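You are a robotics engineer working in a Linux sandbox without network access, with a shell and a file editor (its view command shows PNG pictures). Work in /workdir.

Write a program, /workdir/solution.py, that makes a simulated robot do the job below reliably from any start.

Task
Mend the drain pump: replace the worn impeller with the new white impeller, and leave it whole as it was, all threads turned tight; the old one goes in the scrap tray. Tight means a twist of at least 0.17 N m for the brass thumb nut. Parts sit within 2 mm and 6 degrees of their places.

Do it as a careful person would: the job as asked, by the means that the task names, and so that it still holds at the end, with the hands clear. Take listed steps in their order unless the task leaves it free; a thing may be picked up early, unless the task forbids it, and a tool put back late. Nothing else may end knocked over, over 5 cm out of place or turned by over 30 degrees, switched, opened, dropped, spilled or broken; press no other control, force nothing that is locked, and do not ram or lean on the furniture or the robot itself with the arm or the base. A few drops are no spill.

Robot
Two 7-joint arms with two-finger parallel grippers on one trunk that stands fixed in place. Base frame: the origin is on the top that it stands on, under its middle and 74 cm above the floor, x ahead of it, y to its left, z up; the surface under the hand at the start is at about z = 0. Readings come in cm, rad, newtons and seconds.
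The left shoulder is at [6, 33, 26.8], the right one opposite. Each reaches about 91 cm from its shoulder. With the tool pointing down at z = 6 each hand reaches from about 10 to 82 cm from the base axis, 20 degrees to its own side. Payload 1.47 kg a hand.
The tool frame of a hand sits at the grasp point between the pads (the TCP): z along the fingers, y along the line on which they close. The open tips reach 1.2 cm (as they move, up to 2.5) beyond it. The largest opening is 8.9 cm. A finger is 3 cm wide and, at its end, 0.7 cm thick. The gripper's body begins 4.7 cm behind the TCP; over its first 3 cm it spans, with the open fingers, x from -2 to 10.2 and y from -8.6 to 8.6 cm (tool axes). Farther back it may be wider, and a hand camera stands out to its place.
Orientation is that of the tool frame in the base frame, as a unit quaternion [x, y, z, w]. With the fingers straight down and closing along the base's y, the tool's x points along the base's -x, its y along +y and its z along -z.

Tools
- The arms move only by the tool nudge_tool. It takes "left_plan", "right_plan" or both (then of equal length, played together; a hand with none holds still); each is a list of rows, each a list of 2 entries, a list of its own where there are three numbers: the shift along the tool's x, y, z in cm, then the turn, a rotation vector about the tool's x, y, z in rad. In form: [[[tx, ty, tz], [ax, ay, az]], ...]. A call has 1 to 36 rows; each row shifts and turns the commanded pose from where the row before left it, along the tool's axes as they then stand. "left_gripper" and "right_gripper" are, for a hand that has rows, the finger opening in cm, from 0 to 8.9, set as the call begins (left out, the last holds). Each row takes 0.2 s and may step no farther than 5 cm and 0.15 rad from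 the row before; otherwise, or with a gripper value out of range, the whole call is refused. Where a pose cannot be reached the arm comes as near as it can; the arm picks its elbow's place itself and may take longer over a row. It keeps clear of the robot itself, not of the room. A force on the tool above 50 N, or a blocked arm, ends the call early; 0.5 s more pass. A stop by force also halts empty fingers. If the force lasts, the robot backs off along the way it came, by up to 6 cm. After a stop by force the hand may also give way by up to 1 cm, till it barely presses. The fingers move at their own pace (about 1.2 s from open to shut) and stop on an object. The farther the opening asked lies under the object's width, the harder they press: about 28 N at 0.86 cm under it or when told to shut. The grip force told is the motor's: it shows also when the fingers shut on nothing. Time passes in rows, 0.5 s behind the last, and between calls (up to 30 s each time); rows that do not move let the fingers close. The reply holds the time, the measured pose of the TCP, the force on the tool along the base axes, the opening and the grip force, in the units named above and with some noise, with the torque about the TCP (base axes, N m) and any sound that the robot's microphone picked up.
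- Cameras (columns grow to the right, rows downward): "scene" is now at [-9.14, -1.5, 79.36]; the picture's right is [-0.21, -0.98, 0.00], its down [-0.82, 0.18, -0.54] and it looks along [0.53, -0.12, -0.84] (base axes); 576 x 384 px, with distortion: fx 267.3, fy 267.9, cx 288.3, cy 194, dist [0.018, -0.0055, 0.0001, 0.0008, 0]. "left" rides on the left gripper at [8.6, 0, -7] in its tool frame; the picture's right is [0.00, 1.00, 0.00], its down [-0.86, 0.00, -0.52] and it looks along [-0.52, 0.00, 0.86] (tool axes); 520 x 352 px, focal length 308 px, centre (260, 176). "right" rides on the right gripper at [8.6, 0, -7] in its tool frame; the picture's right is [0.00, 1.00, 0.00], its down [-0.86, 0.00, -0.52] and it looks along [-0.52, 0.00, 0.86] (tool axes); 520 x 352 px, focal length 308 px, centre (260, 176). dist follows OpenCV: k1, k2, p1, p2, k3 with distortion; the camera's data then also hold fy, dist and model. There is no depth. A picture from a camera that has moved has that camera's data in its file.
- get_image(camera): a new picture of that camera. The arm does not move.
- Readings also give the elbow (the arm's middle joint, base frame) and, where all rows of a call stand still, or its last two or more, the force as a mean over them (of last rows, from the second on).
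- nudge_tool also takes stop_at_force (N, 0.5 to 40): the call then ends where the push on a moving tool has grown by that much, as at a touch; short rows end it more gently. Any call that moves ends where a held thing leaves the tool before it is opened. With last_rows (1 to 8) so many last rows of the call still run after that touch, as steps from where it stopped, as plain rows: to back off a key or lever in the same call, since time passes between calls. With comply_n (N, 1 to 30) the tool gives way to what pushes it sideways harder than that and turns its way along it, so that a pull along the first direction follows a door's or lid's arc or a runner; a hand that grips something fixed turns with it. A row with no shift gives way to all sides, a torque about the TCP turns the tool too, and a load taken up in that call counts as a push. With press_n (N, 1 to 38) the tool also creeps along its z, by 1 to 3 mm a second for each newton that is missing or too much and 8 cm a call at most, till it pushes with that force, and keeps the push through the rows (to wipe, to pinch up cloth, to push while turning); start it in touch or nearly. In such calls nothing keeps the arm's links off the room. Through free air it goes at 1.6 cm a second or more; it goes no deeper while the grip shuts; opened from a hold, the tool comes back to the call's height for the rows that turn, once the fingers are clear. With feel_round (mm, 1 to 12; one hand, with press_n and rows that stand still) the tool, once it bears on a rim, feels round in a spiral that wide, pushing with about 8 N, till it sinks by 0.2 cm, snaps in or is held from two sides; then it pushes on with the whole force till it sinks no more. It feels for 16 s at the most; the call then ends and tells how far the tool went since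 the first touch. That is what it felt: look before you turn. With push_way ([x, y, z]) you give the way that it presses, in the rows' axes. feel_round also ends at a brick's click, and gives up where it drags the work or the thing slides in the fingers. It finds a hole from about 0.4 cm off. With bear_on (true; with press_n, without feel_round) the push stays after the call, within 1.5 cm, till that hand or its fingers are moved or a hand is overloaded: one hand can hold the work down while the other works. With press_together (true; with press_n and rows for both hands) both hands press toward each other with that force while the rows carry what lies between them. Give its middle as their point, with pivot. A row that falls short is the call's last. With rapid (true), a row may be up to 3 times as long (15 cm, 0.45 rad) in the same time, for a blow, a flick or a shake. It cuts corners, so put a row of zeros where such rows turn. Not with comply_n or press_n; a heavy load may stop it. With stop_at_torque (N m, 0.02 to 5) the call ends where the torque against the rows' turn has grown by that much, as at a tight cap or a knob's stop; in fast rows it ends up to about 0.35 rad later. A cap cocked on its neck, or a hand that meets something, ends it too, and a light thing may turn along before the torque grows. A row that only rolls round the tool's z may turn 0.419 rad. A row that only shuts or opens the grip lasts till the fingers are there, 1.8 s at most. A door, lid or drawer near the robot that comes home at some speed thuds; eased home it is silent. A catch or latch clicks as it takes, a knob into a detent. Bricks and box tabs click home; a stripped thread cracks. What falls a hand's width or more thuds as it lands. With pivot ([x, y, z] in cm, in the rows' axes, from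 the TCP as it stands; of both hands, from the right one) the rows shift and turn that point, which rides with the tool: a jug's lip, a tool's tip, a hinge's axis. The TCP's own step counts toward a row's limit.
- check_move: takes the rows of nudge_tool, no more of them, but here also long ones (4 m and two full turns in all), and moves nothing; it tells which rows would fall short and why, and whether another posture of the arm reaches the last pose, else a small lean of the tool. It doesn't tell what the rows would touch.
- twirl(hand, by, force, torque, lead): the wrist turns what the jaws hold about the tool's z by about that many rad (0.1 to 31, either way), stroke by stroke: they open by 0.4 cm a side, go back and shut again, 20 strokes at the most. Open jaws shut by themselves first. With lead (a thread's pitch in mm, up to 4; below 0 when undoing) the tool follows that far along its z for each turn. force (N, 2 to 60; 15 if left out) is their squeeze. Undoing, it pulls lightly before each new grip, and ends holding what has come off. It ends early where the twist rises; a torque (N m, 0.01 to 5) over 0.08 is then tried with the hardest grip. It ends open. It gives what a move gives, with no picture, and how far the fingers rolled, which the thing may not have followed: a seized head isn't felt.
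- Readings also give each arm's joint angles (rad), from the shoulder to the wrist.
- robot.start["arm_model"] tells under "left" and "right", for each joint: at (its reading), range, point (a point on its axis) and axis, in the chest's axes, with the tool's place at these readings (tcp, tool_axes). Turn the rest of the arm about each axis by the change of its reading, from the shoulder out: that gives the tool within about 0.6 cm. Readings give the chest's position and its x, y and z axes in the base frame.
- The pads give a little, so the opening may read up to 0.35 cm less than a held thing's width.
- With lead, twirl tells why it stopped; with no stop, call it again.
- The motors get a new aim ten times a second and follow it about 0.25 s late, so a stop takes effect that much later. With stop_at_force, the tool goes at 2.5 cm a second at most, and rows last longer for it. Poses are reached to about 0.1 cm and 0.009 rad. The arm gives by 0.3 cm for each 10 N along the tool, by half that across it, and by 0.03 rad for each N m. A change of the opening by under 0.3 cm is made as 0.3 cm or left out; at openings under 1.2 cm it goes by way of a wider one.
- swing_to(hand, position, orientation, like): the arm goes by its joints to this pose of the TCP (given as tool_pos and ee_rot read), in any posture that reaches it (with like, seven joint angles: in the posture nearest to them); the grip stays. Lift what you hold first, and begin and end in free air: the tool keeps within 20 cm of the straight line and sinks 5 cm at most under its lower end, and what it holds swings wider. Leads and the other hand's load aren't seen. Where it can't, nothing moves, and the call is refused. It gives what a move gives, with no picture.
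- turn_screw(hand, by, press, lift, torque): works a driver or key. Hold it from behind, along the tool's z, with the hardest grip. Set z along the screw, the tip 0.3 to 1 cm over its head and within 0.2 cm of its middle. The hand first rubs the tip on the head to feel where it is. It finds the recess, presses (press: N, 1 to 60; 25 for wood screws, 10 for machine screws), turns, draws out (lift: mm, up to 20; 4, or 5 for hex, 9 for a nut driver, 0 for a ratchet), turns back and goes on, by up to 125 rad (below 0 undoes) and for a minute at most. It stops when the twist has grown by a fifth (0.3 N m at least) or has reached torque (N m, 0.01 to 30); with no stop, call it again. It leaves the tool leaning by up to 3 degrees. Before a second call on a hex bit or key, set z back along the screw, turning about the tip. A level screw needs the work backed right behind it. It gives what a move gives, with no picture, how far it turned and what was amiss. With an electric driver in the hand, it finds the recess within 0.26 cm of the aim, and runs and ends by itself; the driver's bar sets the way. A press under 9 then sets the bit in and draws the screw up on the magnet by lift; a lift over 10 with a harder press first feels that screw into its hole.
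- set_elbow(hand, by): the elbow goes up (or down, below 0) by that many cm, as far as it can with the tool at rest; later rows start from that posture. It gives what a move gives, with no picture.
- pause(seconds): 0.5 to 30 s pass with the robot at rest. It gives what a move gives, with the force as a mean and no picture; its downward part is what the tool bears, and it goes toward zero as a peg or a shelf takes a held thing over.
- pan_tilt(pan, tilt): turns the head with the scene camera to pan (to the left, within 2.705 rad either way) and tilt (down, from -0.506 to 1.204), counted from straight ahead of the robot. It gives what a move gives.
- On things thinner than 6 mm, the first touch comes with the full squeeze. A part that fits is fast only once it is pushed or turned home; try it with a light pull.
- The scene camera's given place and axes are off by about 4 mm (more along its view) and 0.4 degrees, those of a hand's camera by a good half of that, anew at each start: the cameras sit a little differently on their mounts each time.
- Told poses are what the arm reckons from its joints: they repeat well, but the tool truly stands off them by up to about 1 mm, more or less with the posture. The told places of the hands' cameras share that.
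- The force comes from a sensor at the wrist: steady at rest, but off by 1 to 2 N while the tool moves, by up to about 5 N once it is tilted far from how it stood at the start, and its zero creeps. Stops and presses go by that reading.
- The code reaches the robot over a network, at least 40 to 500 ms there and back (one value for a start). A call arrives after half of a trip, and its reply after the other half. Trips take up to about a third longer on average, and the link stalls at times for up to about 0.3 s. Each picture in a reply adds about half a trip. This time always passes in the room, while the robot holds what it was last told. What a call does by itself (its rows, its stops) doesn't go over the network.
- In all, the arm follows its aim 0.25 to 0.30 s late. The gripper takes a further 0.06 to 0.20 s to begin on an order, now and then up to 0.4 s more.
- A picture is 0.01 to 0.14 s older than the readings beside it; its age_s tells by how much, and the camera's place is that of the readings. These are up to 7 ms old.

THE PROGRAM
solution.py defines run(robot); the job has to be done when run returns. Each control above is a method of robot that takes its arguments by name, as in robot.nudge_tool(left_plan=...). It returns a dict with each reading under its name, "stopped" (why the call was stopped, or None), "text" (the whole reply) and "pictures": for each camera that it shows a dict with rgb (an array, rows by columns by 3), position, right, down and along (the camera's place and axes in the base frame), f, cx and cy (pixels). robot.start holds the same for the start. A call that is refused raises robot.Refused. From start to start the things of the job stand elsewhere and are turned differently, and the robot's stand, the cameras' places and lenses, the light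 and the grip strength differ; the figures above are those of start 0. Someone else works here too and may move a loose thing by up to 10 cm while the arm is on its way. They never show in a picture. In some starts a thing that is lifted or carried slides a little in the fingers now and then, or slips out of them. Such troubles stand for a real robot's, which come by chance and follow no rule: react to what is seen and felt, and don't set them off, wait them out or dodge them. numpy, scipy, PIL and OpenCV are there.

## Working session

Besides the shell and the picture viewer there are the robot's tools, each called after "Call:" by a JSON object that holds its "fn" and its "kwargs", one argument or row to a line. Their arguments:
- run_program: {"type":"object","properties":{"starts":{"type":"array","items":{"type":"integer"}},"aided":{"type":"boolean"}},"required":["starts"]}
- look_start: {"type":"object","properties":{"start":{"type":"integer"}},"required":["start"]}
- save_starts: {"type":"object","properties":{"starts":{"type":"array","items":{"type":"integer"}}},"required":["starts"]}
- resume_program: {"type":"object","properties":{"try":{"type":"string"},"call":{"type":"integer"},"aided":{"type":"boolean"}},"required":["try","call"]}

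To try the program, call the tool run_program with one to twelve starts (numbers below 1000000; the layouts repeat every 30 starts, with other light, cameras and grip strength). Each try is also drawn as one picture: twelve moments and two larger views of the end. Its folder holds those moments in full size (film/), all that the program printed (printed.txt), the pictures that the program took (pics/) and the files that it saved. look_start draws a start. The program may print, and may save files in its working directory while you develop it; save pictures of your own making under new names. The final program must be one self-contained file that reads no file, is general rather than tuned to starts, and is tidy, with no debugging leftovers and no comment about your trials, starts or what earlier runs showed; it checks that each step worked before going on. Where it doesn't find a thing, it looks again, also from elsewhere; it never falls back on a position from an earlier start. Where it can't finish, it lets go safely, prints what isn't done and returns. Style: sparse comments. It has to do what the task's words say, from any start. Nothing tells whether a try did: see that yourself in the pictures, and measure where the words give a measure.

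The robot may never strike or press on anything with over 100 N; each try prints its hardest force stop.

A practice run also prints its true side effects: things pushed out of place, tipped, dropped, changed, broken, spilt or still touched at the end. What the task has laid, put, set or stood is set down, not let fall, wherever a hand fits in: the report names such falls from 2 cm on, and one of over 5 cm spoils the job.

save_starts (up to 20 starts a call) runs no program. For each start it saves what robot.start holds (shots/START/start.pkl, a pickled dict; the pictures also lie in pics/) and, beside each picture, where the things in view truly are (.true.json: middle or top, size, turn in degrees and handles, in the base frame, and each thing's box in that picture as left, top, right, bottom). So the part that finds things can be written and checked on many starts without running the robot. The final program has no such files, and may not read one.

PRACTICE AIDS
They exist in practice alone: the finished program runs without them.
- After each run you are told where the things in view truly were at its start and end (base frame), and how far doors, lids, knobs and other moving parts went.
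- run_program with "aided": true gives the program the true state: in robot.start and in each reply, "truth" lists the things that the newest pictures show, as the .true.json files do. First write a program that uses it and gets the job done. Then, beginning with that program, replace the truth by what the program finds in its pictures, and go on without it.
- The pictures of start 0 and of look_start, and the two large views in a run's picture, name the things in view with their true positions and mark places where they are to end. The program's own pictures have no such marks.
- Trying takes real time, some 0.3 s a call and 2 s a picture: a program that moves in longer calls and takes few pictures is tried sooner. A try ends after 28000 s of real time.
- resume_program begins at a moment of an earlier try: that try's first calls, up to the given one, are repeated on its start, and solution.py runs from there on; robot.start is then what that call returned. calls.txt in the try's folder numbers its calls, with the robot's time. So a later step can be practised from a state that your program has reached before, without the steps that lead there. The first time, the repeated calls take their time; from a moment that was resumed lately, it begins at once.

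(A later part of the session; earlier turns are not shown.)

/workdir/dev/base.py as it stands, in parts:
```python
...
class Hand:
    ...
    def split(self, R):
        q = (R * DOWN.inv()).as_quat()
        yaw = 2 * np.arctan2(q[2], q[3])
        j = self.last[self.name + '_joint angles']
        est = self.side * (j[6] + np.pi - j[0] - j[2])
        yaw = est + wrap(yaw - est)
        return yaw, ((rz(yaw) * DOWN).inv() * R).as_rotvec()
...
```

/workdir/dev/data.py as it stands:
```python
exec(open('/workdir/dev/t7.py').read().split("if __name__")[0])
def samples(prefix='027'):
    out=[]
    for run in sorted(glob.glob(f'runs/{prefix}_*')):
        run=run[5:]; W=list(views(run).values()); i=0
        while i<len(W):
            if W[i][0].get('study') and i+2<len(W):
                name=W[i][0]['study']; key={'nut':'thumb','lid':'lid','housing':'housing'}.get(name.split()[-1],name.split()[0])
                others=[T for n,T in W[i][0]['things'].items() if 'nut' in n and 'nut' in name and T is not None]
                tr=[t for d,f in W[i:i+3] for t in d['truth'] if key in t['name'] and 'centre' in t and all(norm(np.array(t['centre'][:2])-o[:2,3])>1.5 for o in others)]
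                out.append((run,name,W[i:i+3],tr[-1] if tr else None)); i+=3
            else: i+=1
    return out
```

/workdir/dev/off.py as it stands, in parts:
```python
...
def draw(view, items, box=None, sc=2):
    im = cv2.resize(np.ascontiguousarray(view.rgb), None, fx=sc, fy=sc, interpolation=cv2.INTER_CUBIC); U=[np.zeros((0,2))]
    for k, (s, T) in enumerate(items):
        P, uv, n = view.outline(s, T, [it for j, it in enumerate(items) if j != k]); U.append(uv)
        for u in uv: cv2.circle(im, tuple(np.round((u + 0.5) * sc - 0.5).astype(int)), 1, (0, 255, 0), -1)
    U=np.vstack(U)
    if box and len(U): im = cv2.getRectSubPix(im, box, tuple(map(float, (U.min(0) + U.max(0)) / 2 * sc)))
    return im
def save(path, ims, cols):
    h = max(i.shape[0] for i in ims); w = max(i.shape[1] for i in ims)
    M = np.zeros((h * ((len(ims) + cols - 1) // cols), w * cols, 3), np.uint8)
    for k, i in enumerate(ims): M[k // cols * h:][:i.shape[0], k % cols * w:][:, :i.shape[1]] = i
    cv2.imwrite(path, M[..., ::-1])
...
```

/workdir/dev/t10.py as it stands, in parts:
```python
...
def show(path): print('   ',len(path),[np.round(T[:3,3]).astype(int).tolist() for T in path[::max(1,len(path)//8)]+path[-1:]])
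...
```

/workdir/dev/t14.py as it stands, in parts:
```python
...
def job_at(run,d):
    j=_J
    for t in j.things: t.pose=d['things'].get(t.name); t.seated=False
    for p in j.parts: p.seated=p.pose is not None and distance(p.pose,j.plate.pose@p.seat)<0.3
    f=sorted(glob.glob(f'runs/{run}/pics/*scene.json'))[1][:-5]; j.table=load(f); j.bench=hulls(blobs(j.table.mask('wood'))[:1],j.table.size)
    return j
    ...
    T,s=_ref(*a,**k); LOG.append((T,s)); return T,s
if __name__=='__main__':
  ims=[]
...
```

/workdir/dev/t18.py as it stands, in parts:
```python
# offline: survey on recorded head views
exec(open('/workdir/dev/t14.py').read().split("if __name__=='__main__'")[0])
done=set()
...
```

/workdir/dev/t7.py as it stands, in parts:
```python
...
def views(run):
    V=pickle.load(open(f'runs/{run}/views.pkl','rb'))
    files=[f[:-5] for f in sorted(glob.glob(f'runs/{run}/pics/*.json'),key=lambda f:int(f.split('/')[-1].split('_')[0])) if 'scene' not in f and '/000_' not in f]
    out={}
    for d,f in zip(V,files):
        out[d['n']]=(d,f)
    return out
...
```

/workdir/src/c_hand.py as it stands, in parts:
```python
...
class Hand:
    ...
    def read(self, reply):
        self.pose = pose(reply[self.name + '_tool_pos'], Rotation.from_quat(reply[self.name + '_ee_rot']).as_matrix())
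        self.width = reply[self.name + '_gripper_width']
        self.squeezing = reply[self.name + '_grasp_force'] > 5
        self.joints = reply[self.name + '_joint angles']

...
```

Call:
{"fn": "run_program", "kwargs": {
  "starts": [31,33,35,36,41,44,46,48,51,53,57,58],
  "aided": true
}}

```text
start 31: the program ran to its end; ended at 1619 s after 445 calls; force stops 0; side effects: none; picture: runs/030_start31/film.png
truly, at the start (base frame, cm): white impeller middle [23.6, 12.8, 1.2], turned 99.0 degrees; pump housing middle [35.3, -5.0, 9.4], turned -90.0 degrees; inlet lid middle [36.8, -5.0, 13.6], turned -90.0 degrees; brass thumb nut middle [36.8, 0.4, 13.5], turned -90.0 degrees; brass thumb nut middle [36.8, -10.4, 13.5], turned -90.0 degrees; scrap tray inside top [35.7, -38.3, 0.3], turned -57.0 degrees; scrap tray middle [35.7, -38.3, 1.4], turned -57.0 degrees; leaflet middle [66.6, 6.5, 13.3], turned -89.0 degrees
truly, at the end (base frame, cm): pump housing middle [35.4, -4.9, 9.4], turned -90.0 degrees; inlet lid middle [36.8, -4.9, 13.6], turned -90.0 degrees; brass thumb nut middle [36.8, 0.4, 13.6], turned -52.0 degrees; brass thumb nut middle [36.8, -10.4, 13.6], turned 80.0 degrees; worn impeller middle [35.8, -38.0, 1.6], turned 168.0 degrees; scrap tray inside top [35.7, -38.3, 0.3], turned -57.0 degrees
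the first thumb nut was dropped for practice.
the first thumb nut may not stand upright yet.
the second thumb nut was dropped for practice.
the worn impeller was dropped for practice.
the worn impeller may not stand upright yet.
cpu 39

start 33: the program ran to its end; ended at 1363 s after 432 calls; force stops 0; side effects: none; picture: runs/030_start33/film.png
truly, at the start (base frame, cm): white impeller middle [31.9, 24.1, 1.2], turned 70.0 degrees; pump housing middle [35.3, 5.0, 9.4], turned -90.0 degrees; inlet lid middle [36.8, 5.0, 13.6], turned -90.0 degrees; brass thumb nut middle [36.8, 10.4, 13.5], turned -90.0 degrees; brass thumb nut middle [36.8, -0.4, 13.5], turned -90.0 degrees; scrap tray inside top [26.2, -21.4, 0.3], turned -120.0 degrees; leaflet middle [60.3, 14.8, 13.3], turned -107.0 degrees; scrap tray middle [26.2, -21.4, 1.4], turned -120.0 degrees
truly, at the end (base frame, cm): pump housing middle [35.3, 5.1, 9.4], turned -90.0 degrees; inlet lid middle [36.9, 5.1, 13.6], turned 90.0 degrees; brass thumb nut middle [36.8, 10.4, 13.6], turned 115.0 degrees; brass thumb nut middle [36.8, -0.4, 13.6], turned -130.0 degrees; worn impeller middle [27.1, -20.3, 1.6], turned -120.0 degrees; scrap tray inside top [26.0, -21.6, 0.3], turned -122.0 degrees
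the lid was dropped for practice.
the white impeller slipped out of the fingers.
the lid was dropped for practice.
the second thumb nut was dropped for practice.
the second thumb nut may not stand upright yet.
cpu 38

start 35: the program ran to its end; ended at 1514 s after 493 calls; force stops 0; side effects: none; picture: runs/030_start35/film.png
truly, at the start (base frame, cm): white impeller middle [24.7, -4.1, 1.2], turned -154.0 degrees; pump housing middle [35.3, 0.0, 9.4], turned -90.0 degrees; inlet lid middle [36.8, 0.0, 13.6], turned -90.0 degrees; brass thumb nut middle [36.8, 5.4, 13.5], turned -90.0 degrees; brass thumb nut middle [36.8, -5.4, 13.5], turned -90.0 degrees; scrap tray inside top [37.0, -31.3, 0.3], turned -78.0 degrees; scrap tray middle [37.0, -31.3, 1.4], turned -78.0 degrees; leaflet middle [58.8, 1.8, 13.3], turned -105.0 degrees
truly, at the end (base frame, cm): pump housing middle [35.4, -0.1, 9.4], turned -90.0 degrees; inlet lid middle [36.8, -0.1, 13.6], turned -90.0 degrees; brass thumb nut middle [36.8, 5.4, 13.6], turned -85.0 degrees; brass thumb nut middle [36.8, -5.4, 13.6], turned -114.0 degrees; worn impeller middle [37.4, -30.8, 1.6], turned -124.0 degrees; scrap tray inside top [37.0, -31.3, 0.3], turned -78.0 degrees
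the first thumb nut was dropped for practice.
the first thumb nut may not stand upright yet.
the second thumb nut was dropped for practice.
the lid was dropped for practice.
the lid may not stand upright yet.
the lid may not stand upright yet.
cpu 46

start 36: the program ran to its end; ended at 2301 s after 1256 calls; force stops 0; side effects: dp housing is still touched; picture: runs/030_start36/film.png
truly, at the start (base frame, cm): white impeller middle [25.5, 17.6, 1.2], turned 148.0 degrees; pump housing middle [25.3, -5.0, 9.4], turned -90.0 degrees; inlet lid middle [26.8, -5.0, 13.6], turned -90.0 degrees; brass thumb nut middle [26.8, 0.4, 13.5], turned -90.0 degrees; brass thumb nut middle [26.8, -10.4, 13.5], turned -90.0 degrees; scrap tray inside top [34.2, -32.9, 0.3], turned -73.0 degrees; leaflet middle [52.5, 0.5, 13.3], turned -78.0 degrees; scrap tray middle [34.2, -32.9, 1.4], turned -73.0 degrees
truly, at the end (base frame, cm): white impeller middle [26.8, -5.0, 7.9], turned -180.0 degrees; pump housing middle [11.9, 16.2, 46.5], turned -63.0 degrees; inlet lid middle [34.0, 26.0, 2.2], turned 0.0 degrees; brass thumb nut middle [34.0, -18.0, 0.8], turned -112.0 degrees; brass thumb nut middle [18.0, 8.0, 0.8], turned -130.0 degrees; worn impeller middle [34.4, -32.5, 1.6], turned -120.0 degrees; scrap tray inside top [34.2, -32.9, 0.3], turned -73.0 degrees
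PRACTICE TIME LIMIT
the first thumb nut was dropped for practice.
the first thumb nut may not stand upright yet.
the first thumb nut may not stand upright yet.
the housing was dropped for practice.
there is no room to put the housing down.
there is no room to put the housing down.
there is no room to put the housing down.
there is no room to put the housing down.
there is no room to put the housing down.
there is no room to put the housing down.
cpu 128

start 41: the program ran to its end; ended at 2308 s after 1109 calls; force stops 0; side effects: dp housing is still touched; picture: runs/030_start41/film.png
truly, at the start (base frame, cm): white impeller middle [32.5, 10.2, 1.2], turned -28.0 degrees; pump housing middle [35.3, -5.0, 9.4], turned -90.0 degrees; inlet lid middle [36.8, -5.0, 13.6], turned -90.0 degrees; brass thumb nut middle [36.8, 0.4, 13.5], turned -90.0 degrees; brass thumb nut middle [36.8, -10.4, 13.5], turned -90.0 degrees; scrap tray inside top [39.4, -42.7, 0.3], turned -56.0 degrees; scrap tray middle [39.4, -42.7, 1.4], turned -56.0 degrees; leaflet middle [64.2, -1.2, 13.3], turned -82.0 degrees
truly, at the end (base frame, cm): white impeller middle [31.2, 7.1, 1.2], turned -33.0 degrees; pump housing middle [27.4, 28.7, 11.5], turned 12.0 degrees; inlet lid middle [42.0, -20.0, 2.2], turned 180.0 degrees; brass thumb nut middle [22.0, -6.0, 0.8], turned -8.0 degrees; brass thumb nut middle [24.0, 2.0, 0.8], turned 99.0 degrees; worn impeller middle [36.8, -5.0, 8.0], turned -90.0 degrees; scrap tray inside top [39.4, -42.7, 0.3], turned -56.0 degrees
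PRACTICE TIME LIMIT
the housing was dropped for practice.
there is no room to put the housing down.
there is no room to put the housing down.
there is no room to put the housing down.
there is no room to put the housing down.
there is no room to put the housing down.
there is no room to put the housing down.
cpu 96

start 44: the program ran to its end; ended at 1343 s after 498 calls; force stops 0; side effects: none; picture: runs/030_start44/film.png
truly, at the start (base frame, cm): white impeller middle [24.4, 18.6, 1.2], turned -100.0 degrees; pump housing middle [35.3, 0.0, 9.4], turned -90.0 degrees; inlet lid middle [36.8, 0.0, 13.6], turned -90.0 degrees; brass thumb nut middle [36.8, 5.4, 13.5], turned -90.0 degrees; brass thumb nut middle [36.8, -5.4, 13.5], turned -90.0 degrees; scrap tray inside top [32.4, -23.4, 0.3], turned -122.0 degrees; scrap tray middle [32.4, -23.4, 1.4], turned -122.0 degrees; leaflet middle [60.3, -9.3, 13.3], turned -87.0 degrees
truly, at the end (base frame, cm): pump housing middle [35.3, 0.0, 9.4], turned -90.0 degrees; inlet lid middle [36.8, 0.1, 13.6], turned -90.0 degrees; brass thumb nut middle [27.3, -6.8, 1.3], turned 145.0 degrees; brass thumb nut middle [23.6, -6.0, 0.8], turned 67.0 degrees; worn impeller middle [32.4, -23.4, 1.6], turned -123.0 degrees; scrap tray inside top [32.4, -23.4, 0.3], turned -122.0 degrees
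the second thumb nut was dropped for practice.
the second thumb nut may not stand upright yet.
the second thumb nut may not stand upright yet.
the lid was dropped for practice.
the first thumb nut was dropped for practice.
the first thumb nut is out of reach.
the first thumb nut is out of reach.
the first thumb nut is out of reach.
the first thumb nut is out of reach.
Stopped: the first thumb nut is out of reach. Not done: fit the first thumb nut; fit the second thumb nut.
cpu 56

start 46: the program ran to its end; ended at 668 s after 203 calls; force stops 0; side effects: none; picture: runs/030_start46/film.png
truly, at the start (base frame, cm): white impeller middle [41.3, 17.8, 1.2], turned 157.0 degrees; pump housing middle [35.3, 5.0, 9.4], turned -90.0 degrees; inlet lid middle [36.8, 5.0, 13.6], turned -90.0 degrees; brass thumb nut middle [36.8, 10.4, 13.5], turned -90.0 degrees; brass thumb nut middle [36.8, -0.4, 13.5], turned -90.0 degrees; scrap tray inside top [28.1, -25.6, 0.3], turned -126.0 degrees; leaflet middle [57.5, -6.9, 13.3], turned -95.0 degrees; scrap tray middle [28.1, -25.6, 1.4], turned -126.0 degrees
truly, at the end (base frame, cm): white impeller middle [41.3, 17.8, 1.2], turned 157.0 degrees; pump housing middle [35.3, 5.0, 9.4], turned -90.0 degrees; inlet lid middle [36.8, 5.0, 13.6], turned -90.0 degrees; brass thumb nut middle [36.8, -0.4, 13.5], turned -90.0 degrees; scrap tray inside top [28.1, -25.6, 0.3], turned -126.0 degrees
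the first thumb nut slipped out of the fingers.
the first thumb nut is out of reach.
the first thumb nut is out of reach.
the first thumb nut is out of reach.
the first thumb nut is out of reach.
the first thumb nut is out of reach.
the first thumb nut is out of reach.
the first thumb nut is out of reach.
Stopped: the first thumb nut is out of reach. Not done: take off the first thumb nut; take off the second thumb nut; take off the lid; take off the ho
cpu 37

start 48: the program ran to its end; ended at 1006 s after 276 calls; force stops 0; side effects: none; picture: runs/030_start48/film.png
truly, at the start (base frame, cm): white impeller middle [21.6, 13.3, 1.2], turned 48.0 degrees; pump housing middle [30.3, 5.0, 9.4], turned -90.0 degrees; inlet lid middle [31.8, 5.0, 13.6], turned -90.0 degrees; brass thumb nut middle [31.8, 10.4, 13.5], turned -90.0 degrees; brass thumb nut middle [31.8, -0.4, 13.5], turned -90.0 degrees; scrap tray inside top [24.0, -23.7, 0.3], turned -80.0 degrees; leaflet middle [53.5, 14.1, 13.3], turned -99.0 degrees; scrap tray middle [24.0, -23.7, 1.4], turned -80.0 degrees
truly, at the end (base frame, cm): white impeller middle [21.6, 13.3, 1.2], turned 48.0 degrees; pump housing middle [30.3, 5.0, 9.4], turned -90.0 degrees; inlet lid middle [31.8, 5.0, 13.6], turned -90.0 degrees; brass thumb nut middle [22.0, -6.0, 0.8], turned 143.0 degrees; brass thumb nut middle [42.9, 14.9, 1.2], turned -172.0 degrees; scrap tray inside top [24.0, -23.7, 0.3], turned -80.0 degrees
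the first thumb nut was dropped for practice.
the second thumb nut was dropped for practice.
the second thumb nut is out of reach.
the second thumb nut is out of reach.
the second thumb nut is out of reach.
the second thumb nut is out of reach.
the second thumb nut is out of reach.
the second thumb nut is out of reach.
the second thumb nut is out of reach.
Stopped: the second thumb nut is out of reach. Not done: take off the second thumb nut; take off the lid; take off the housing; put the worn impeller 
cpu 40

start 51: the program ran to its end; ended at 1325 s after 408 calls; force stops 0; side effects: none; picture: runs/030_start51/film.png
truly, at the start (base frame, cm): white impeller middle [47.4, 29.8, 1.2], turned -45.0 degrees; pump housing middle [30.3, 5.0, 9.4], turned -90.0 degrees; inlet lid middle [31.8, 5.0, 13.6], turned -90.0 degrees; brass thumb nut middle [31.8, 10.4, 13.5], turned -90.0 degrees; brass thumb nut middle [31.8, -0.4, 13.5], turned -90.0 degrees; scrap tray inside top [22.2, -25.6, 0.3], turned -71.0 degrees; leaflet middle [54.2, -3.1, 13.3], turned -82.0 degrees
truly, at the end (base frame, cm): pump housing middle [30.4, 4.9, 9.4], turned -90.0 degrees; inlet lid middle [31.8, 4.9, 13.6], turned -90.0 degrees; brass thumb nut middle [31.8, 10.4, 13.6], turned 53.0 degrees; brass thumb nut middle [31.8, -0.4, 13.6], turned 128.0 degrees; worn impeller middle [22.6, -25.2, 1.6], turned 107.0 degrees; scrap tray inside top [22.3, -25.6, 0.3], turned -71.0 degrees
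the lid was dropped for practice.
the worn impeller was dropped for practice.
the first thumb nut was dropped for practice.
the first thumb nut may not stand upright yet.
cpu 38

start 53: the program ran to its end; ended at 1412 s after 414 calls; force stops 0; side effects: none; picture: runs/030_start53/film.png
truly, at the start (base frame, cm): white impeller middle [38.5, 22.7, 1.2], turned -29.0 degrees; pump housing middle [30.3, 10.0, 9.4], turned -90.0 degrees; inlet lid middle [31.8, 10.0, 13.6], turned -90.0 degrees; brass thumb nut middle [31.8, 15.4, 13.5], turned -90.0 degrees; brass thumb nut middle [31.8, 4.6, 13.5], turned -90.0 degrees; scrap tray inside top [35.4, -26.1, 0.3], turned -61.0 degrees; leaflet middle [59.7, 1.8, 13.3], turned -95.0 degrees; scrap tray middle [35.4, -26.1, 1.4], turned -61.0 degrees
truly, at the end (base frame, cm): white impeller middle [31.8, 10.0, 8.0], turned 0.0 degrees; pump housing middle [30.3, 10.1, 9.4], turned -90.0 degrees; inlet lid middle [31.8, 10.1, 13.6], turned -90.0 degrees; brass thumb nut middle [31.8, 15.4, 13.6], turned -98.0 degrees; brass thumb nut middle [31.8, 4.6, 13.6], turned -73.0 degrees; worn impeller middle [35.8, -26.0, 1.6], turned -152.0 degrees; scrap tray inside top [35.4, -26.1, 0.3], turned -61.0 degrees
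the housing was dropped for practice.
the first thumb nut was dropped for practice.
the first thumb nut did not meet the surface where it should.
the first thumb nut did not meet the surface where it should.
the first thumb nut may not stand upright yet.
the second thumb nut was dropped for practice.
cpu 38

start 57: the program ran to its end; ended at 1102 s after 416 calls; force stops 0; side effects: none; picture: runs/030_start57/film.png
truly, at the start (base frame, cm): white impeller middle [26.2, 24.4, 1.2], turned -67.0 degrees; pump housing middle [35.3, 15.0, 9.4], turned -90.0 degrees; inlet lid middle [36.8, 15.0, 13.6], turned -90.0 degrees; brass thumb nut middle [36.8, 20.4, 13.5], turned -90.0 degrees; brass thumb nut middle [36.8, 9.6, 13.5], turned -90.0 degrees; scrap tray inside top [30.2, -19.4, 0.3], turned -80.0 degrees; leaflet middle [56.8, 20.5, 13.3], turned -87.0 degrees; scrap tray middle [30.2, -19.4, 1.4], turned -80.0 degrees
truly, at the end (base frame, cm): white impeller middle [26.2, 24.4, 1.2], turned -67.0 degrees; pump housing middle [35.3, 15.0, 9.4], turned -90.0 degrees; inlet lid middle [44.8, 13.9, 2.2], turned -92.0 degrees; brass thumb nut middle [26.0, 6.1, 0.8], turned -163.0 degrees; brass thumb nut middle [34.0, 29.9, 0.8], turned -87.0 degrees; worn impeller middle [36.8, 15.0, 8.0], turned -90.0 degrees; scrap tray inside top [30.2, -19.4, 0.3], turned -80.0 degrees; laundry soap box middle [17.8, -87.0, 1.6], turned -86.0 degrees; mending kit box middle [27.8, -87.0, 1.2], turned -93.0 degrees
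the first thumb nut was dropped for practice.
the first thumb nut may not stand upright yet.
the first thumb nut may not stand upright yet.
the lid was dropped for practice.
the lid is not where it was.
the lid is not where it was.
the lid is not where it was.
the lid is not where it was.
the lid is not where it was.
Stopped: the lid is not where it was. Not done: take off the lid; take off the housing; put the worn impeller in the scrap tray; fit the white impelle
cpu 64

start 58: the program ran to its end; ended at 1146 s after 441 calls; force stops 0; side effects: none; picture: runs/030_start58/film.png
truly, at the start (base frame, cm): white impeller middle [41.3, 28.4, 1.2], turned 103.0 degrees; pump housing middle [35.3, -5.0, 9.4], turned -90.0 degrees; inlet lid middle [36.8, -5.0, 13.6], turned -90.0 degrees; brass thumb nut middle [36.8, 0.4, 13.5], turned -90.0 degrees; brass thumb nut middle [36.8, -10.4, 13.5], turned -90.0 degrees; scrap tray inside top [24.1, -36.3, 0.3], turned -120.0 degrees; leaflet middle [59.1, -11.9, 13.3], turned -92.0 degrees; scrap tray middle [24.1, -36.3, 1.4], turned -120.0 degrees
truly, at the end (base frame, cm): pump housing middle [35.3, -5.1, 9.4], turned -90.0 degrees; inlet lid middle [36.9, -5.0, 13.6], turned -90.0 degrees; brass thumb nut middle [4.4, 4.4, 1.3], turned -99.0 degrees; brass thumb nut middle [22.0, 0.0, 0.8], turned -80.0 degrees; worn impeller middle [24.7, -36.2, 1.6], turned -165.0 degrees; scrap tray inside top [24.2, -36.3, 0.3], turned -120.0 degrees
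the housing was dropped for practice.
the white impeller was dropped for practice.
the white impeller may not stand upright yet.
the white impeller may not stand upright yet.
the first thumb nut is not where it was.
the first thumb nut was dropped for practice.
the right arm did not get to its goal.
the right arm did not get to its goal.
the right arm did not get to its goal.
The arm could not withdraw: the right arm did not get to its goal.
cpu 44
```

```bash
cd /workdir; cat > dev/tr.sh <<'EOF'
#!/bin/sh
# tr.sh run pattern before after : compact trace excerpt round the first match
grep -v 'get_image\|     refine\|pan_tilt' runs/$1/trace.txt | sed "s/{.[a-z]*_gripper.: \([0-9.]\{1,4\}\)[0-9]*}/o\1/; s/stopped in row \([0-9]*\) ([a-z]* hand): the force on the tool changed.*/TOUCH \1/; s/{.stop_at_force.: \([0-9]*\)}/f\1/; s/stops so far: [0-9]*, the hardest at [0-9]* N//; s/, /,/g; s/ nudge//" | grep -m${5:-1} -B$3 -A$4 "$2" | cut -c1-${W:-190}
EOF
chmod +x dev/tr.sh; dev/tr.sh 030_start36 'PRACTICE DROP housing' 0 34; echo; dev/tr.sh 030_start46 'identify first' 0 3;  echo; dev/tr.sh 030_start57 'identify lid' 0 10; echo; W=300 dev/tr.sh 030_start58 'did not get' 14 14
```

```text
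!! PRACTICE DROP housing
#310 l n1 o5.4 t1004 p[26.51,7.44,21.47] y3.39 l[-0.01,-0.0] F[-0.3,1.2,0.9] w5.4 g0.0 j[0.1,-0.6,0.7,2.5,0.4,1.2,0.8] 
#311 l n1 o0.0 t1006 p[26.51,7.44,21.47] y3.39 l[-0.01,-0.0] F[-0.4,1.2,0.9] w0.0 g16.4 j[0.1,-0.6,0.7,2.5,0.4,1.2,0.8] 
!! fit: the housing was dropped for practice [([18.8,17.2,2.5],-62.0,142,[-3.2,8.2])]
Trying again: the housing was dropped for practice.
#312 l n1 o1.2 t1007 p[26.51,7.44,21.46] y3.39 l[-0.01,-0.0] F[-0.4,1.3,0.9] w1.2 g0.2 j[0.1,-0.6,0.7,2.5,0.4,1.2,0.8] 
#313 l n6 f15 t1010 p[26.47,7.5,27.49] y3.39 l[-0.01,-0.0] F[-0.4,1.2,0.6] w1.2 g0.0 j[0.1,-0.7,0.6,2.4,0.4,1.3,0.8] 
== find housing t1010
#314 set_e l n0 {'by': 20} t1011 p[26.49,7.5,27.49] y3.39 l[-0.0,-0.0] F[-0.2,1.2,1.0] w1.2 g0.1 j[0.4,-0.6,0.4,2.4,0.2,1.3,0.9] left hand out of reach,approached as far as the arm can: row 
#315 l n7 o7.0 t1013 p[26.48,7.43,24.92] y4.21 l[0.0,0.01] F[-0.2,1.2,0.9] w7.0 g0.2 j[0.2,-0.6,0.6,2.4,0.3,1.3,1.7] 
#317 set_e l n0 {'by': 20} t1014 p[26.48,7.43,24.92] y4.20 l[0.0,0.01] F[-0.2,1.1,0.8] w7.0 g0.0 j[0.7,-0.5,0.2,2.4,0.1,1.2,1.9] left hand out of reach,approached as far as the arm can: row 
#318 l n12 o7.0 t1017 p[26.53,7.37,25.06] y2.71 l[-0.0,0.0] F[-0.3,1.0,0.7] w7.0 g0.1 j[1.0,-0.5,-0.1,2.4,-0.0,1.2,0.5] 
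#320 l n12 o7.0 t1020 p[26.5,7.5,25.07] y1.20 l[0.0,0.0] F[-0.4,1.0,0.7] w7.0 g0.0 j[1.3,-0.5,-0.3,2.4,-0.2,1.2,-0.9] 
#322 l n12 o7.0 t1024 p[26.44,7.48,25.06] y-0.29 l[0.0,-0.0] F[-0.5,1.3,0.7] w7.0 g0.0 j[1.6,-0.6,-0.6,2.4,-0.4,1.3,-2.2] 
   clues housing [[19.0,17.0,1.8],[14.0,23.5,1.8],[4.0,45.0,1.8]] [([18.8,17.2,2.5],-62.0,142,[-3.2,8.2])] cpu 0.1
#324 set_e l n0 {'by': 20} t1025 p[26.43,7.47,25.02] y-0.29 l[0.0,0.0] F[-0.2,1.0,0.8] w7.0 g0.1 j[1.3,-0.5,-0.3,2.4,-0.2,1.2,-2.4] left hand out of reach,approached as far as the arm can: r
#325 l n6 o7.0 t1027 p[22.06,14.02,13.89] y-0.27 l[0.0,-0.0] F[-0.3,1.0,0.9] w7.0 g0.1 j[1.2,-0.7,-0.3,2.9,-0.3,1.0,-2.3] 
#327 l n13 o7.0 t1030 p[25.01,11.0,13.97] y1.24 l[-0.0,-0.0] F[-0.4,1.1,0.9] w7.0 g0.0 j[0.9,-0.5,-0.0,2.8,-0.0,0.9,-1.0] 
#329 l n13 o7.0 t1034 p[22.02,11.01,13.86] y2.66 l[-0.0,-0.0] F[-0.5,1.5,0.7] w7.0 g0.0 j[0.6,-0.6,0.3,2.8,0.2,0.9,0.3] 
#331 l n16 o7.0 t1038 p[22.03,11.0,13.86] y4.16 l[0.0,0.0] F[-0.7,1.3,0.6] w7.0 g0.0 j[0.3,-0.7,0.6,2.8,0.5,1.0,1.6] 
   clues housing [[18.5,17.0,1.8],[6.0,-0.5,1.8],[13.5,23.5,1.8]] [([18.8,17.2,2.5],-62.0,142,[-3.2,8.2])] cpu 0.1
   identify housing True [19.34,16.94,5.47] yaw -144.9 tilt 141.9 False [([18.8,17.2,2.5],-62.0,142,[-3.2,8.2])] cpu 2.8
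== fetch housing t1038
   grip left [22.77,19.18,3.3] [0.52,-0.16,0.3,0.0] 2.2 cpu 0.2
#334 set_e l n0 {'by': 20} t1042 p[22.03,11.01,13.84] y4.15 l[-0.0,0.0] F[-0.6,1.1,0.7] w7.0 g0.1 j[0.6,-0.6,0.4,2.8,0.3,0.9,1.7] left hand out of reach,approached as far as the arm can: row
#335 l n32 o3.40 t1049 p[24.69,19.25,8.96] y0.52 l[-0.16,0.3] F[-0.6,1.1,0.5] w3.4 g0.0 j[1.4,-0.6,-1.0,2.8,-0.3,1.0,-1.8] 
   recognised housing [19.36,16.97,5.45] yaw -145.0 tilt 141.8 [([18.8,17.2,2.5],-62.0,142,[-3.2,8.2])]
#337 l n2  t1050 p[23.84,19.22,6.09] y0.52 l[-0.16,0.3] F[-0.3,1.3,0.6] w3.4 g0.1 j[1.4,-0.5,-1.0,2.8,-0.3,0.9,-1.9] 
#338 l n8 f6 t1052 p[22.87,19.2,3.27] y0.52 l[-0.16,0.3] F[-0.2,1.1,0.4] w3.4 g0.0 j[1.5,-0.4,-1.1,2.9,-0.2,0.7,-1.9] 
   recognised housing [19.35,16.95,5.41] yaw -144.8 tilt 141.8 [([18.8,17.2,2.5],-62.0,142,[-3.2,8.2])]
#340 l n1 o0.0 t1054 p[22.9,19.2,3.29] y0.52 l[-0.16,0.3] F[-0.1,1.1,0.5] w2.08 g28.1 j[1.5,-0.4,-1.1,2.9,-0.2,0.7,-1.9] 
#341 l n14 f40 t1057 p[22.86,19.24,7.27] y0.52 l[-0.16,0.3] F[-0.4,1.3,0.0] w2.08 g27.2 j[1.4,-0.5,-0.9,2.9,-0.3,0.9,-1.8] 
   held True [4.63,0.02,-0.78] [-0.009,-2.793,-0.009] [19.32,16.98,9.36] yaw -145.2 tilt 141.8 [([18.8,17.2,6.5],-62.0,142,[0.8,12.2])]
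== fit housing t1057
== park housing t1057

   identify first thumb nut True [5.83,-1.1,0.0] yaw -112.7 tilt 0.0 False [([5.8,-1.1,0.8],2.0,0,[0.0,1.5]),([36.8,-0.4,13.5],-90.0,0,[12.8,14.3])] cpu 1.5
== fetch first thumb nut t319
!! choose_grip: the first thumb nut is out of reach [([5.8,-1.1,0.8],2.0,0,[0.0,1.5]),([36.8,-0.4,13.5],-90.0,0,[12.8,14.3])]
Trying again: the first thumb nut is out of reach.

   identify lid True [44.81,13.9,0.0] yaw 177.6 tilt 0.0 False [([44.8,13.9,2.2],-92.0,0,[0.0,4.4])] cpu 2.0
== fetch lid t746
   grip left [43.66,13.94,6.08] [-0.04,0.0,0.0,-0.0] 3.05 cpu 1.6
#229 l n36 o4.25 t757 p[43.69,13.93,15.29] y0.09 l[0.0,0.0] F[-0.6,-0.2,0.0] w4.24 g0.0 j[1.0,-0.1,-0.5,2.3,-0.0,0.9,-2.6] 
#230 l n2 o4.25 t758 p[43.66,13.98,12.06] y-0.04 l[0.0,0.0] F[-0.5,-0.2,0.0] w4.24 g0.1 j[1.0,0.0,-0.5,2.4,0.0,0.8,-2.7] 
   recognised lid [44.79,13.91,0.01] yaw 177.7 tilt 0.0 [([44.8,13.9,2.2],-92.0,0,[0.0,4.4])]
#232 l n2  t760 p[43.69,13.99,9.14] y-0.04 l[0.0,0.0] F[-0.4,-0.3,0.2] w4.24 g0.1 j[1.0,0.1,-0.5,2.4,0.1,0.7,-2.8] 
#233 l n8 f6 t762 p[43.65,13.99,6.08] y-0.04 l[0.0,0.0] F[-0.5,-0.1,0.2] w4.24 g0.2 j[1.0,0.2,-0.5,2.4,0.2,0.6,-2.8] 
!! recognise: the lid is not where it was [([44.8,13.9,2.2],-92.0,0,[0.0,4.4])]
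Trying again: the lid is not where it was.
#235 l n7 f15 t765 p[43.59,14.0,12.07] y-0.04 l[0.0,0.0] F[-0.7,-0.2,0.1] w4.24 g0.0 j[1.0,0.0,-0.5,2.4,0.0,0.8,-2.7] 

#383 r n1 o3.5 t1059 p[34.82,-4.29,20.25] y2.19 l[0.0,-0.0] F[0.9,-0.2,-0.1] w3.49 g0.1 j[0.3,-0.2,0.4,2.3,0.1,1.0,1.7] heard: thud,thud
#384 r n1 o0.0 t1060 p[34.82,-4.29,20.25] y2.19 l[0.0,-0.0] F[1.0,-0.2,0.0] w0.0 g23.1 j[0.3,-0.2,0.4,2.3,0.1,1.0,1.7] 
!! fit: the first thumb nut was dropped for practice [([4.4,4.4,1.3],-99.0,90,[-0.5,3.0]),([22.0,0.0,0.8],-80.0,0,[0.0,1.5])]
Trying again: the first thumb nut was dropped for practice.
#385 r n1 o1.2 t1062 p[34.82,-4.29,20.24] y2.19 l[0.0,-0.0] F[0.9,-0.1,-0.1] w1.22 g0.1 j[0.3,-0.2,0.4,2.3,0.1,1.0,1.7] 
#386 r n6 f15 t1065 p[34.8,-4.29,26.21] y2.19 l[0.0,-0.0] F[0.9,-0.4,-0.1] w1.22 g0.0 j[0.3,-0.3,0.4,2.2,0.1,1.2,1.6] 
== find first thumb nut t1065
#387 r n2 o7.0 t1066 p[34.82,-4.26,25.04] y1.97 l[0.0,-0.0] F[1.0,-0.2,0.3] w7.01 g0.1 j[0.3,-0.2,0.4,2.2,0.1,1.2,1.9] 
#389 r n12 o7.0 t1070 p[34.83,-4.24,25.05] y3.47 l[0.0,-0.0] F[1.0,-0.3,0.0] w7.01 g0.1 j[0.5,-0.2,0.3,2.2,0.1,1.2,0.4] 
#391 r n12 o7.0 t1073 p[34.86,-4.31,25.03] y-1.32 l[0.0,-0.0] F[1.0,-0.5,0.2] w7.01 g0.0 j[0.6,-0.2,0.2,2.2,0.0,1.2,-1.1] 
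#393 r n12 o7.0 t1076 p[34.83,-4.29,25.0] y0.19 l[0.0,0.0] F[0.9,0.0,0.1] w7.01 g0.0 j[0.8,-0.2,0.0,2.2,0.0,1.2,-2.6] 
   clues first thumb nut [[4.5,5.0,0.7]] [([4.4,4.4,1.3],-99.0,90,[-0.5,3.0]),([22.0,0.0,0.8],-80.0,0,[0.0,1.5])] cpu 0.1
#395 r n9 o7.0 t1080 p[16.47,2.03,12.72] y0.68 l[-0.0,0.0] F[1.1,-0.2,0.2] w7.01 g0.2 j[1.0,-0.2,0.3,2.6,0.1,0.8,-2.6] 
#397 r n33 o7.0 t1084 p[0.2,3.46,48.47] y0.18 l[-0.0,-0.0] F[1.2,-0.2,0.1] w7.01 g0.1 j[1.1,-0.3,0.5,1.5,0.1,1.8,-1.7] right hand out of reach,approached as far as the arm can: row 17 (row 17: the arm would meet the robot's body; short by 1.2 cm and 0.035 rad)
!! find: the right arm did not get to its goal [([4.4,4.4,1.3],-99.0,90,[-0.5,3.0]),([22.0,0.0,0.8],-80.0,0,[0.0,1.5])]
Trying again: the right arm did not get to its goal.
== find first thumb nut t1084
#398 r n18 o7.0 t1088 p[34.69,-4.43,24.82] y0.18 l[-0.0,0.01] F[0.7,-0.2,0.1] w7.01 g0.1 j[0.8,-0.2,-0.0,2.2,0.0,1.2,-2.5] 
#400 r n12 o7.0 t1092 p[34.83,-4.19,25.04] y-1.32 l[0.0,0.0] F[0.6,-0.8,0.3] w7.01 g0.0 j[0.6,-0.2,0.1,2.2,0.0,1.2,-1.1] 
#402 r n12 o7.0 t1095 p[34.84,-4.21,25.05] y3.47 l[-0.0,-0.0] F[1.1,-0.5,0.2] w7.01 g0.1 j[0.5,-0.2,0.3,2.2,0.1,1.2,0.4] 
#404 r n12 o7.0 t1098 p[34.83,-4.19,25.05] y1.97 l[0.0,0.0] F[1.2,-0.2,-0.1] w7.01 g0.1 j[0.3,-0.2,0.4,2.2,0.1,1.2,1.9] 
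   clues first thumb nut [[4.0,5.5,0.7]] [([4.4,4.4,1.3],-99.0,90,[-0.5,3.0]),([22.0,0.0,0.8],-80.0,0,[0.0,1.5])] cpu 0.1
#406 r n9 o7.0 t1101 p[12.99,2.56,12.66] y2.56 l[-0.0,0.01] F[1.1,-0.7,0.3] w7.01 g0.0 j[0.7,-0.3,0.7,2.6,0.2,0.8,1.8] 
#408 r n12 o7.0 t1105 p[13.05,5.57,12.72] y4.08 l[-0.0,0.0] F[1.1,-0.5,-0.2] w7.01 g0.0 j[0.8,-0.1,0.6,2.5,0.1,0.8,0.4] 
#410 r n35 o7.0 t1114 p[-14.03,11.54,12.62] y-0.11 l[0.0,-0.0] F[1.1,-0.1,0.0] w7.01 g0.0 j[0.7,0.9,1.5,2.0,-1.0,1.2,-0.4] 
#412 set_e r n0 {'by': 20} t1115 p[-14.02,11.52,12.67] y-0.11 l[0.0,0.0] F[1.0,-0.2,0.1] w7.01 g0.0 j[0.7,0.9,1.5,2.0,-1.0,1.2,-0.4] right hand out of reach,approached as far as the arm can: row 1
#413 r n32 o7.0 t1118 p[-13.22,9.24,48.4] y-0.11 l[0.0,0.0] F[1.0,-0.2,-0.1] w7.01 g0.0 j[1.0,0.6,1.7,1.1,-0.6,2.0,-0.6] right hand out of reach,approached as far as the arm can: row 12 (row 12: the arm would meet the robot's body; short by 2.4 cm and 0.0 rad)
!! find: the right arm did not get to its goal [([4.4,4.4,1.3],-99.0,90,[-0.5,3.0]),([22.0,0.0,0.8],-80.0,0,[0.0,1.5])]
Trying again: the right arm did not get to its goal.
```

```bash
cd /workdir && dev/tr.sh 030_start36 '== park housing t1057' 0 16; cat > dev/show.py <<'EOF'
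# show.py out run:n run:n ... : recorded hand views with the model drawn in
exec(open('/workdir/dev/t14.py').read().split("if __name__=='__main__'")[0])
ims=[]
for a in sys.argv[2:]:
    run,n=a.split(':'); W=views(run); n=min(k for k in W if k>=int(n)); d,f=W[n]; j=job_at(run,d); v=get(d,f)
    items=[(t.shape,t.pose) for t in j.things if t.pose is not None and t.name!=d['load']]+j.columns
    if d['load']: items.append((next(p for p in j.parts if p.name==d['load']).shape,d['tool']@d['held']))
    im=draw(v,items,None,1); cv2.putText(im,f'{run} {n}',(3,14),0,0.5,(255,0,255),2); ims.append(im)
save(sys.argv[1],ims,3)
EOF
python dev/show.py v/a.png 030_start36:344 030_start36:348 030_start57:231 030_start57:234 030_start58:396 030_start58:407 030_start58:409 030_start58:411 030_start58:394
```

```text
== park housing t1057
#344 l n36  t1066 p[24.56,43.42,16.5] y3.57 l[-0.65,-1.01] F[-0.5,1.3,-0.2] w2.08 g28.3 j[0.2,0.5,-1.1,2.2,0.4,2.0,-0.7] 
#345 l n1  t1067 p[24.11,43.98,16.74] y3.66 l[-0.66,-1.05] F[-0.7,1.3,-0.1] w2.08 g27.8 j[0.2,0.5,-1.1,2.2,0.4,2.0,-0.7] 
   held True [4.62,0.0,-0.77] [-0.004,-2.793,-0.01] [27.23,44.57,13.29] yaw 20.8 tilt 124.9 [([25.6,42.1,12.8],140.0,125,[5.1,20.4])]
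#348 l n5  t1069 p[40.05,41.95,16.76] y3.66 l[-0.66,-1.05] F[-0.5,1.5,0.2] w2.08 g27.9 j[0.1,0.8,-0.9,1.7,0.7,2.2,-0.5] 
   held True [4.62,0.0,-0.77] [-0.005,-2.793,-0.011] [43.17,42.54,13.31] yaw 20.8 tilt 125.1 [([41.6,40.1,12.8],140.0,125,[5.2,20.4])]
#351 l n3  t1071 p[32.03,43.99,16.72] y3.66 l[-0.66,-1.05] F[-0.4,1.4,0.0] w2.08 g27.9 j[0.1,0.7,-1.0,1.9,0.6,2.2,-0.7] 
   held True [4.62,0.0,-0.77] [-0.004,-2.793,-0.01] [35.15,44.58,13.27] yaw 20.9 tilt 125.1 [([33.5,42.2,12.7],140.0,125,[5.1,20.4])]
#354 l n13  t1074 p[28.14,50.01,16.76] y2.08 l[-0.66,-1.05] F[0.0,1.2,0.4] w2.08 g28.4 j[0.5,0.3,-0.7,2.2,-0.5,1.7,-1.1] 
   held True [4.63,0.01,-0.77] [-0.005,-2.793,-0.011] [28.71,46.89,13.3] yaw -69.3 tilt 124.9 [([26.3,48.5,12.8],50.0,125,[5.2,20.4])]
#357 l n25  t1080 p[45.97,42.04,16.7] y-1.05 l[-0.66,-1.05] F[-0.5,1.0,0.0] w2.08 g28.1 j[1.2,0.5,-1.9,2.8,1.9,1.6,0.1] 
   held True [4.63,-0.0,-0.77] [-0.004,-2.796,-0.011] [45.36,45.16,13.25] yaw 111.0 tilt 125.0 [([47.9,43.6,12.7],-129.0,125,[5.1,20.3])]
#360 l n13  t1084 p[28.03,50.06,16.76] y3.66 l[-0.66,-1.05] F[-0.3,1.2,0.2] w2.08 g27.9 j[-0.1,0.7,-0.9,1.9,0.4,2.2,-0.8] 
   held True [4.64,-0.0,-0.76] [-0.003,-2.796,-0.01] [31.16,50.65,13.3] yaw 20.8 tilt 125.1 [([29.5,48.2,12.8],140.0,125,[5.2,20.4])]
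#363 l n3  t1085 p[36.1,50.06,16.76] y3.66 l[-0.66,-1.05] F[-0.3,1.3,-0.1] w2.08 g27.9 j[-0.1,0.8,-0.8,1.6,0.6,2.3,-0.7] 
   held True [4.64,-0.0,-0.76] [-0.002,-2.796,-0.01] [39.22,50.65,13.3] yaw 20.8 tilt 125.1 [([37.6,48.2,12.7],140.0,125,[5.1,20.4])]
#366 l n13  t1089 p[40.05,46.04,16.7] y-1.05 l[-0.65,-1.05] F[-0.4,1.0,0.5] w2.08 g28.2 j[0.9,0.5,-2.0,2.8,1.7,1.7,0.0] 
```

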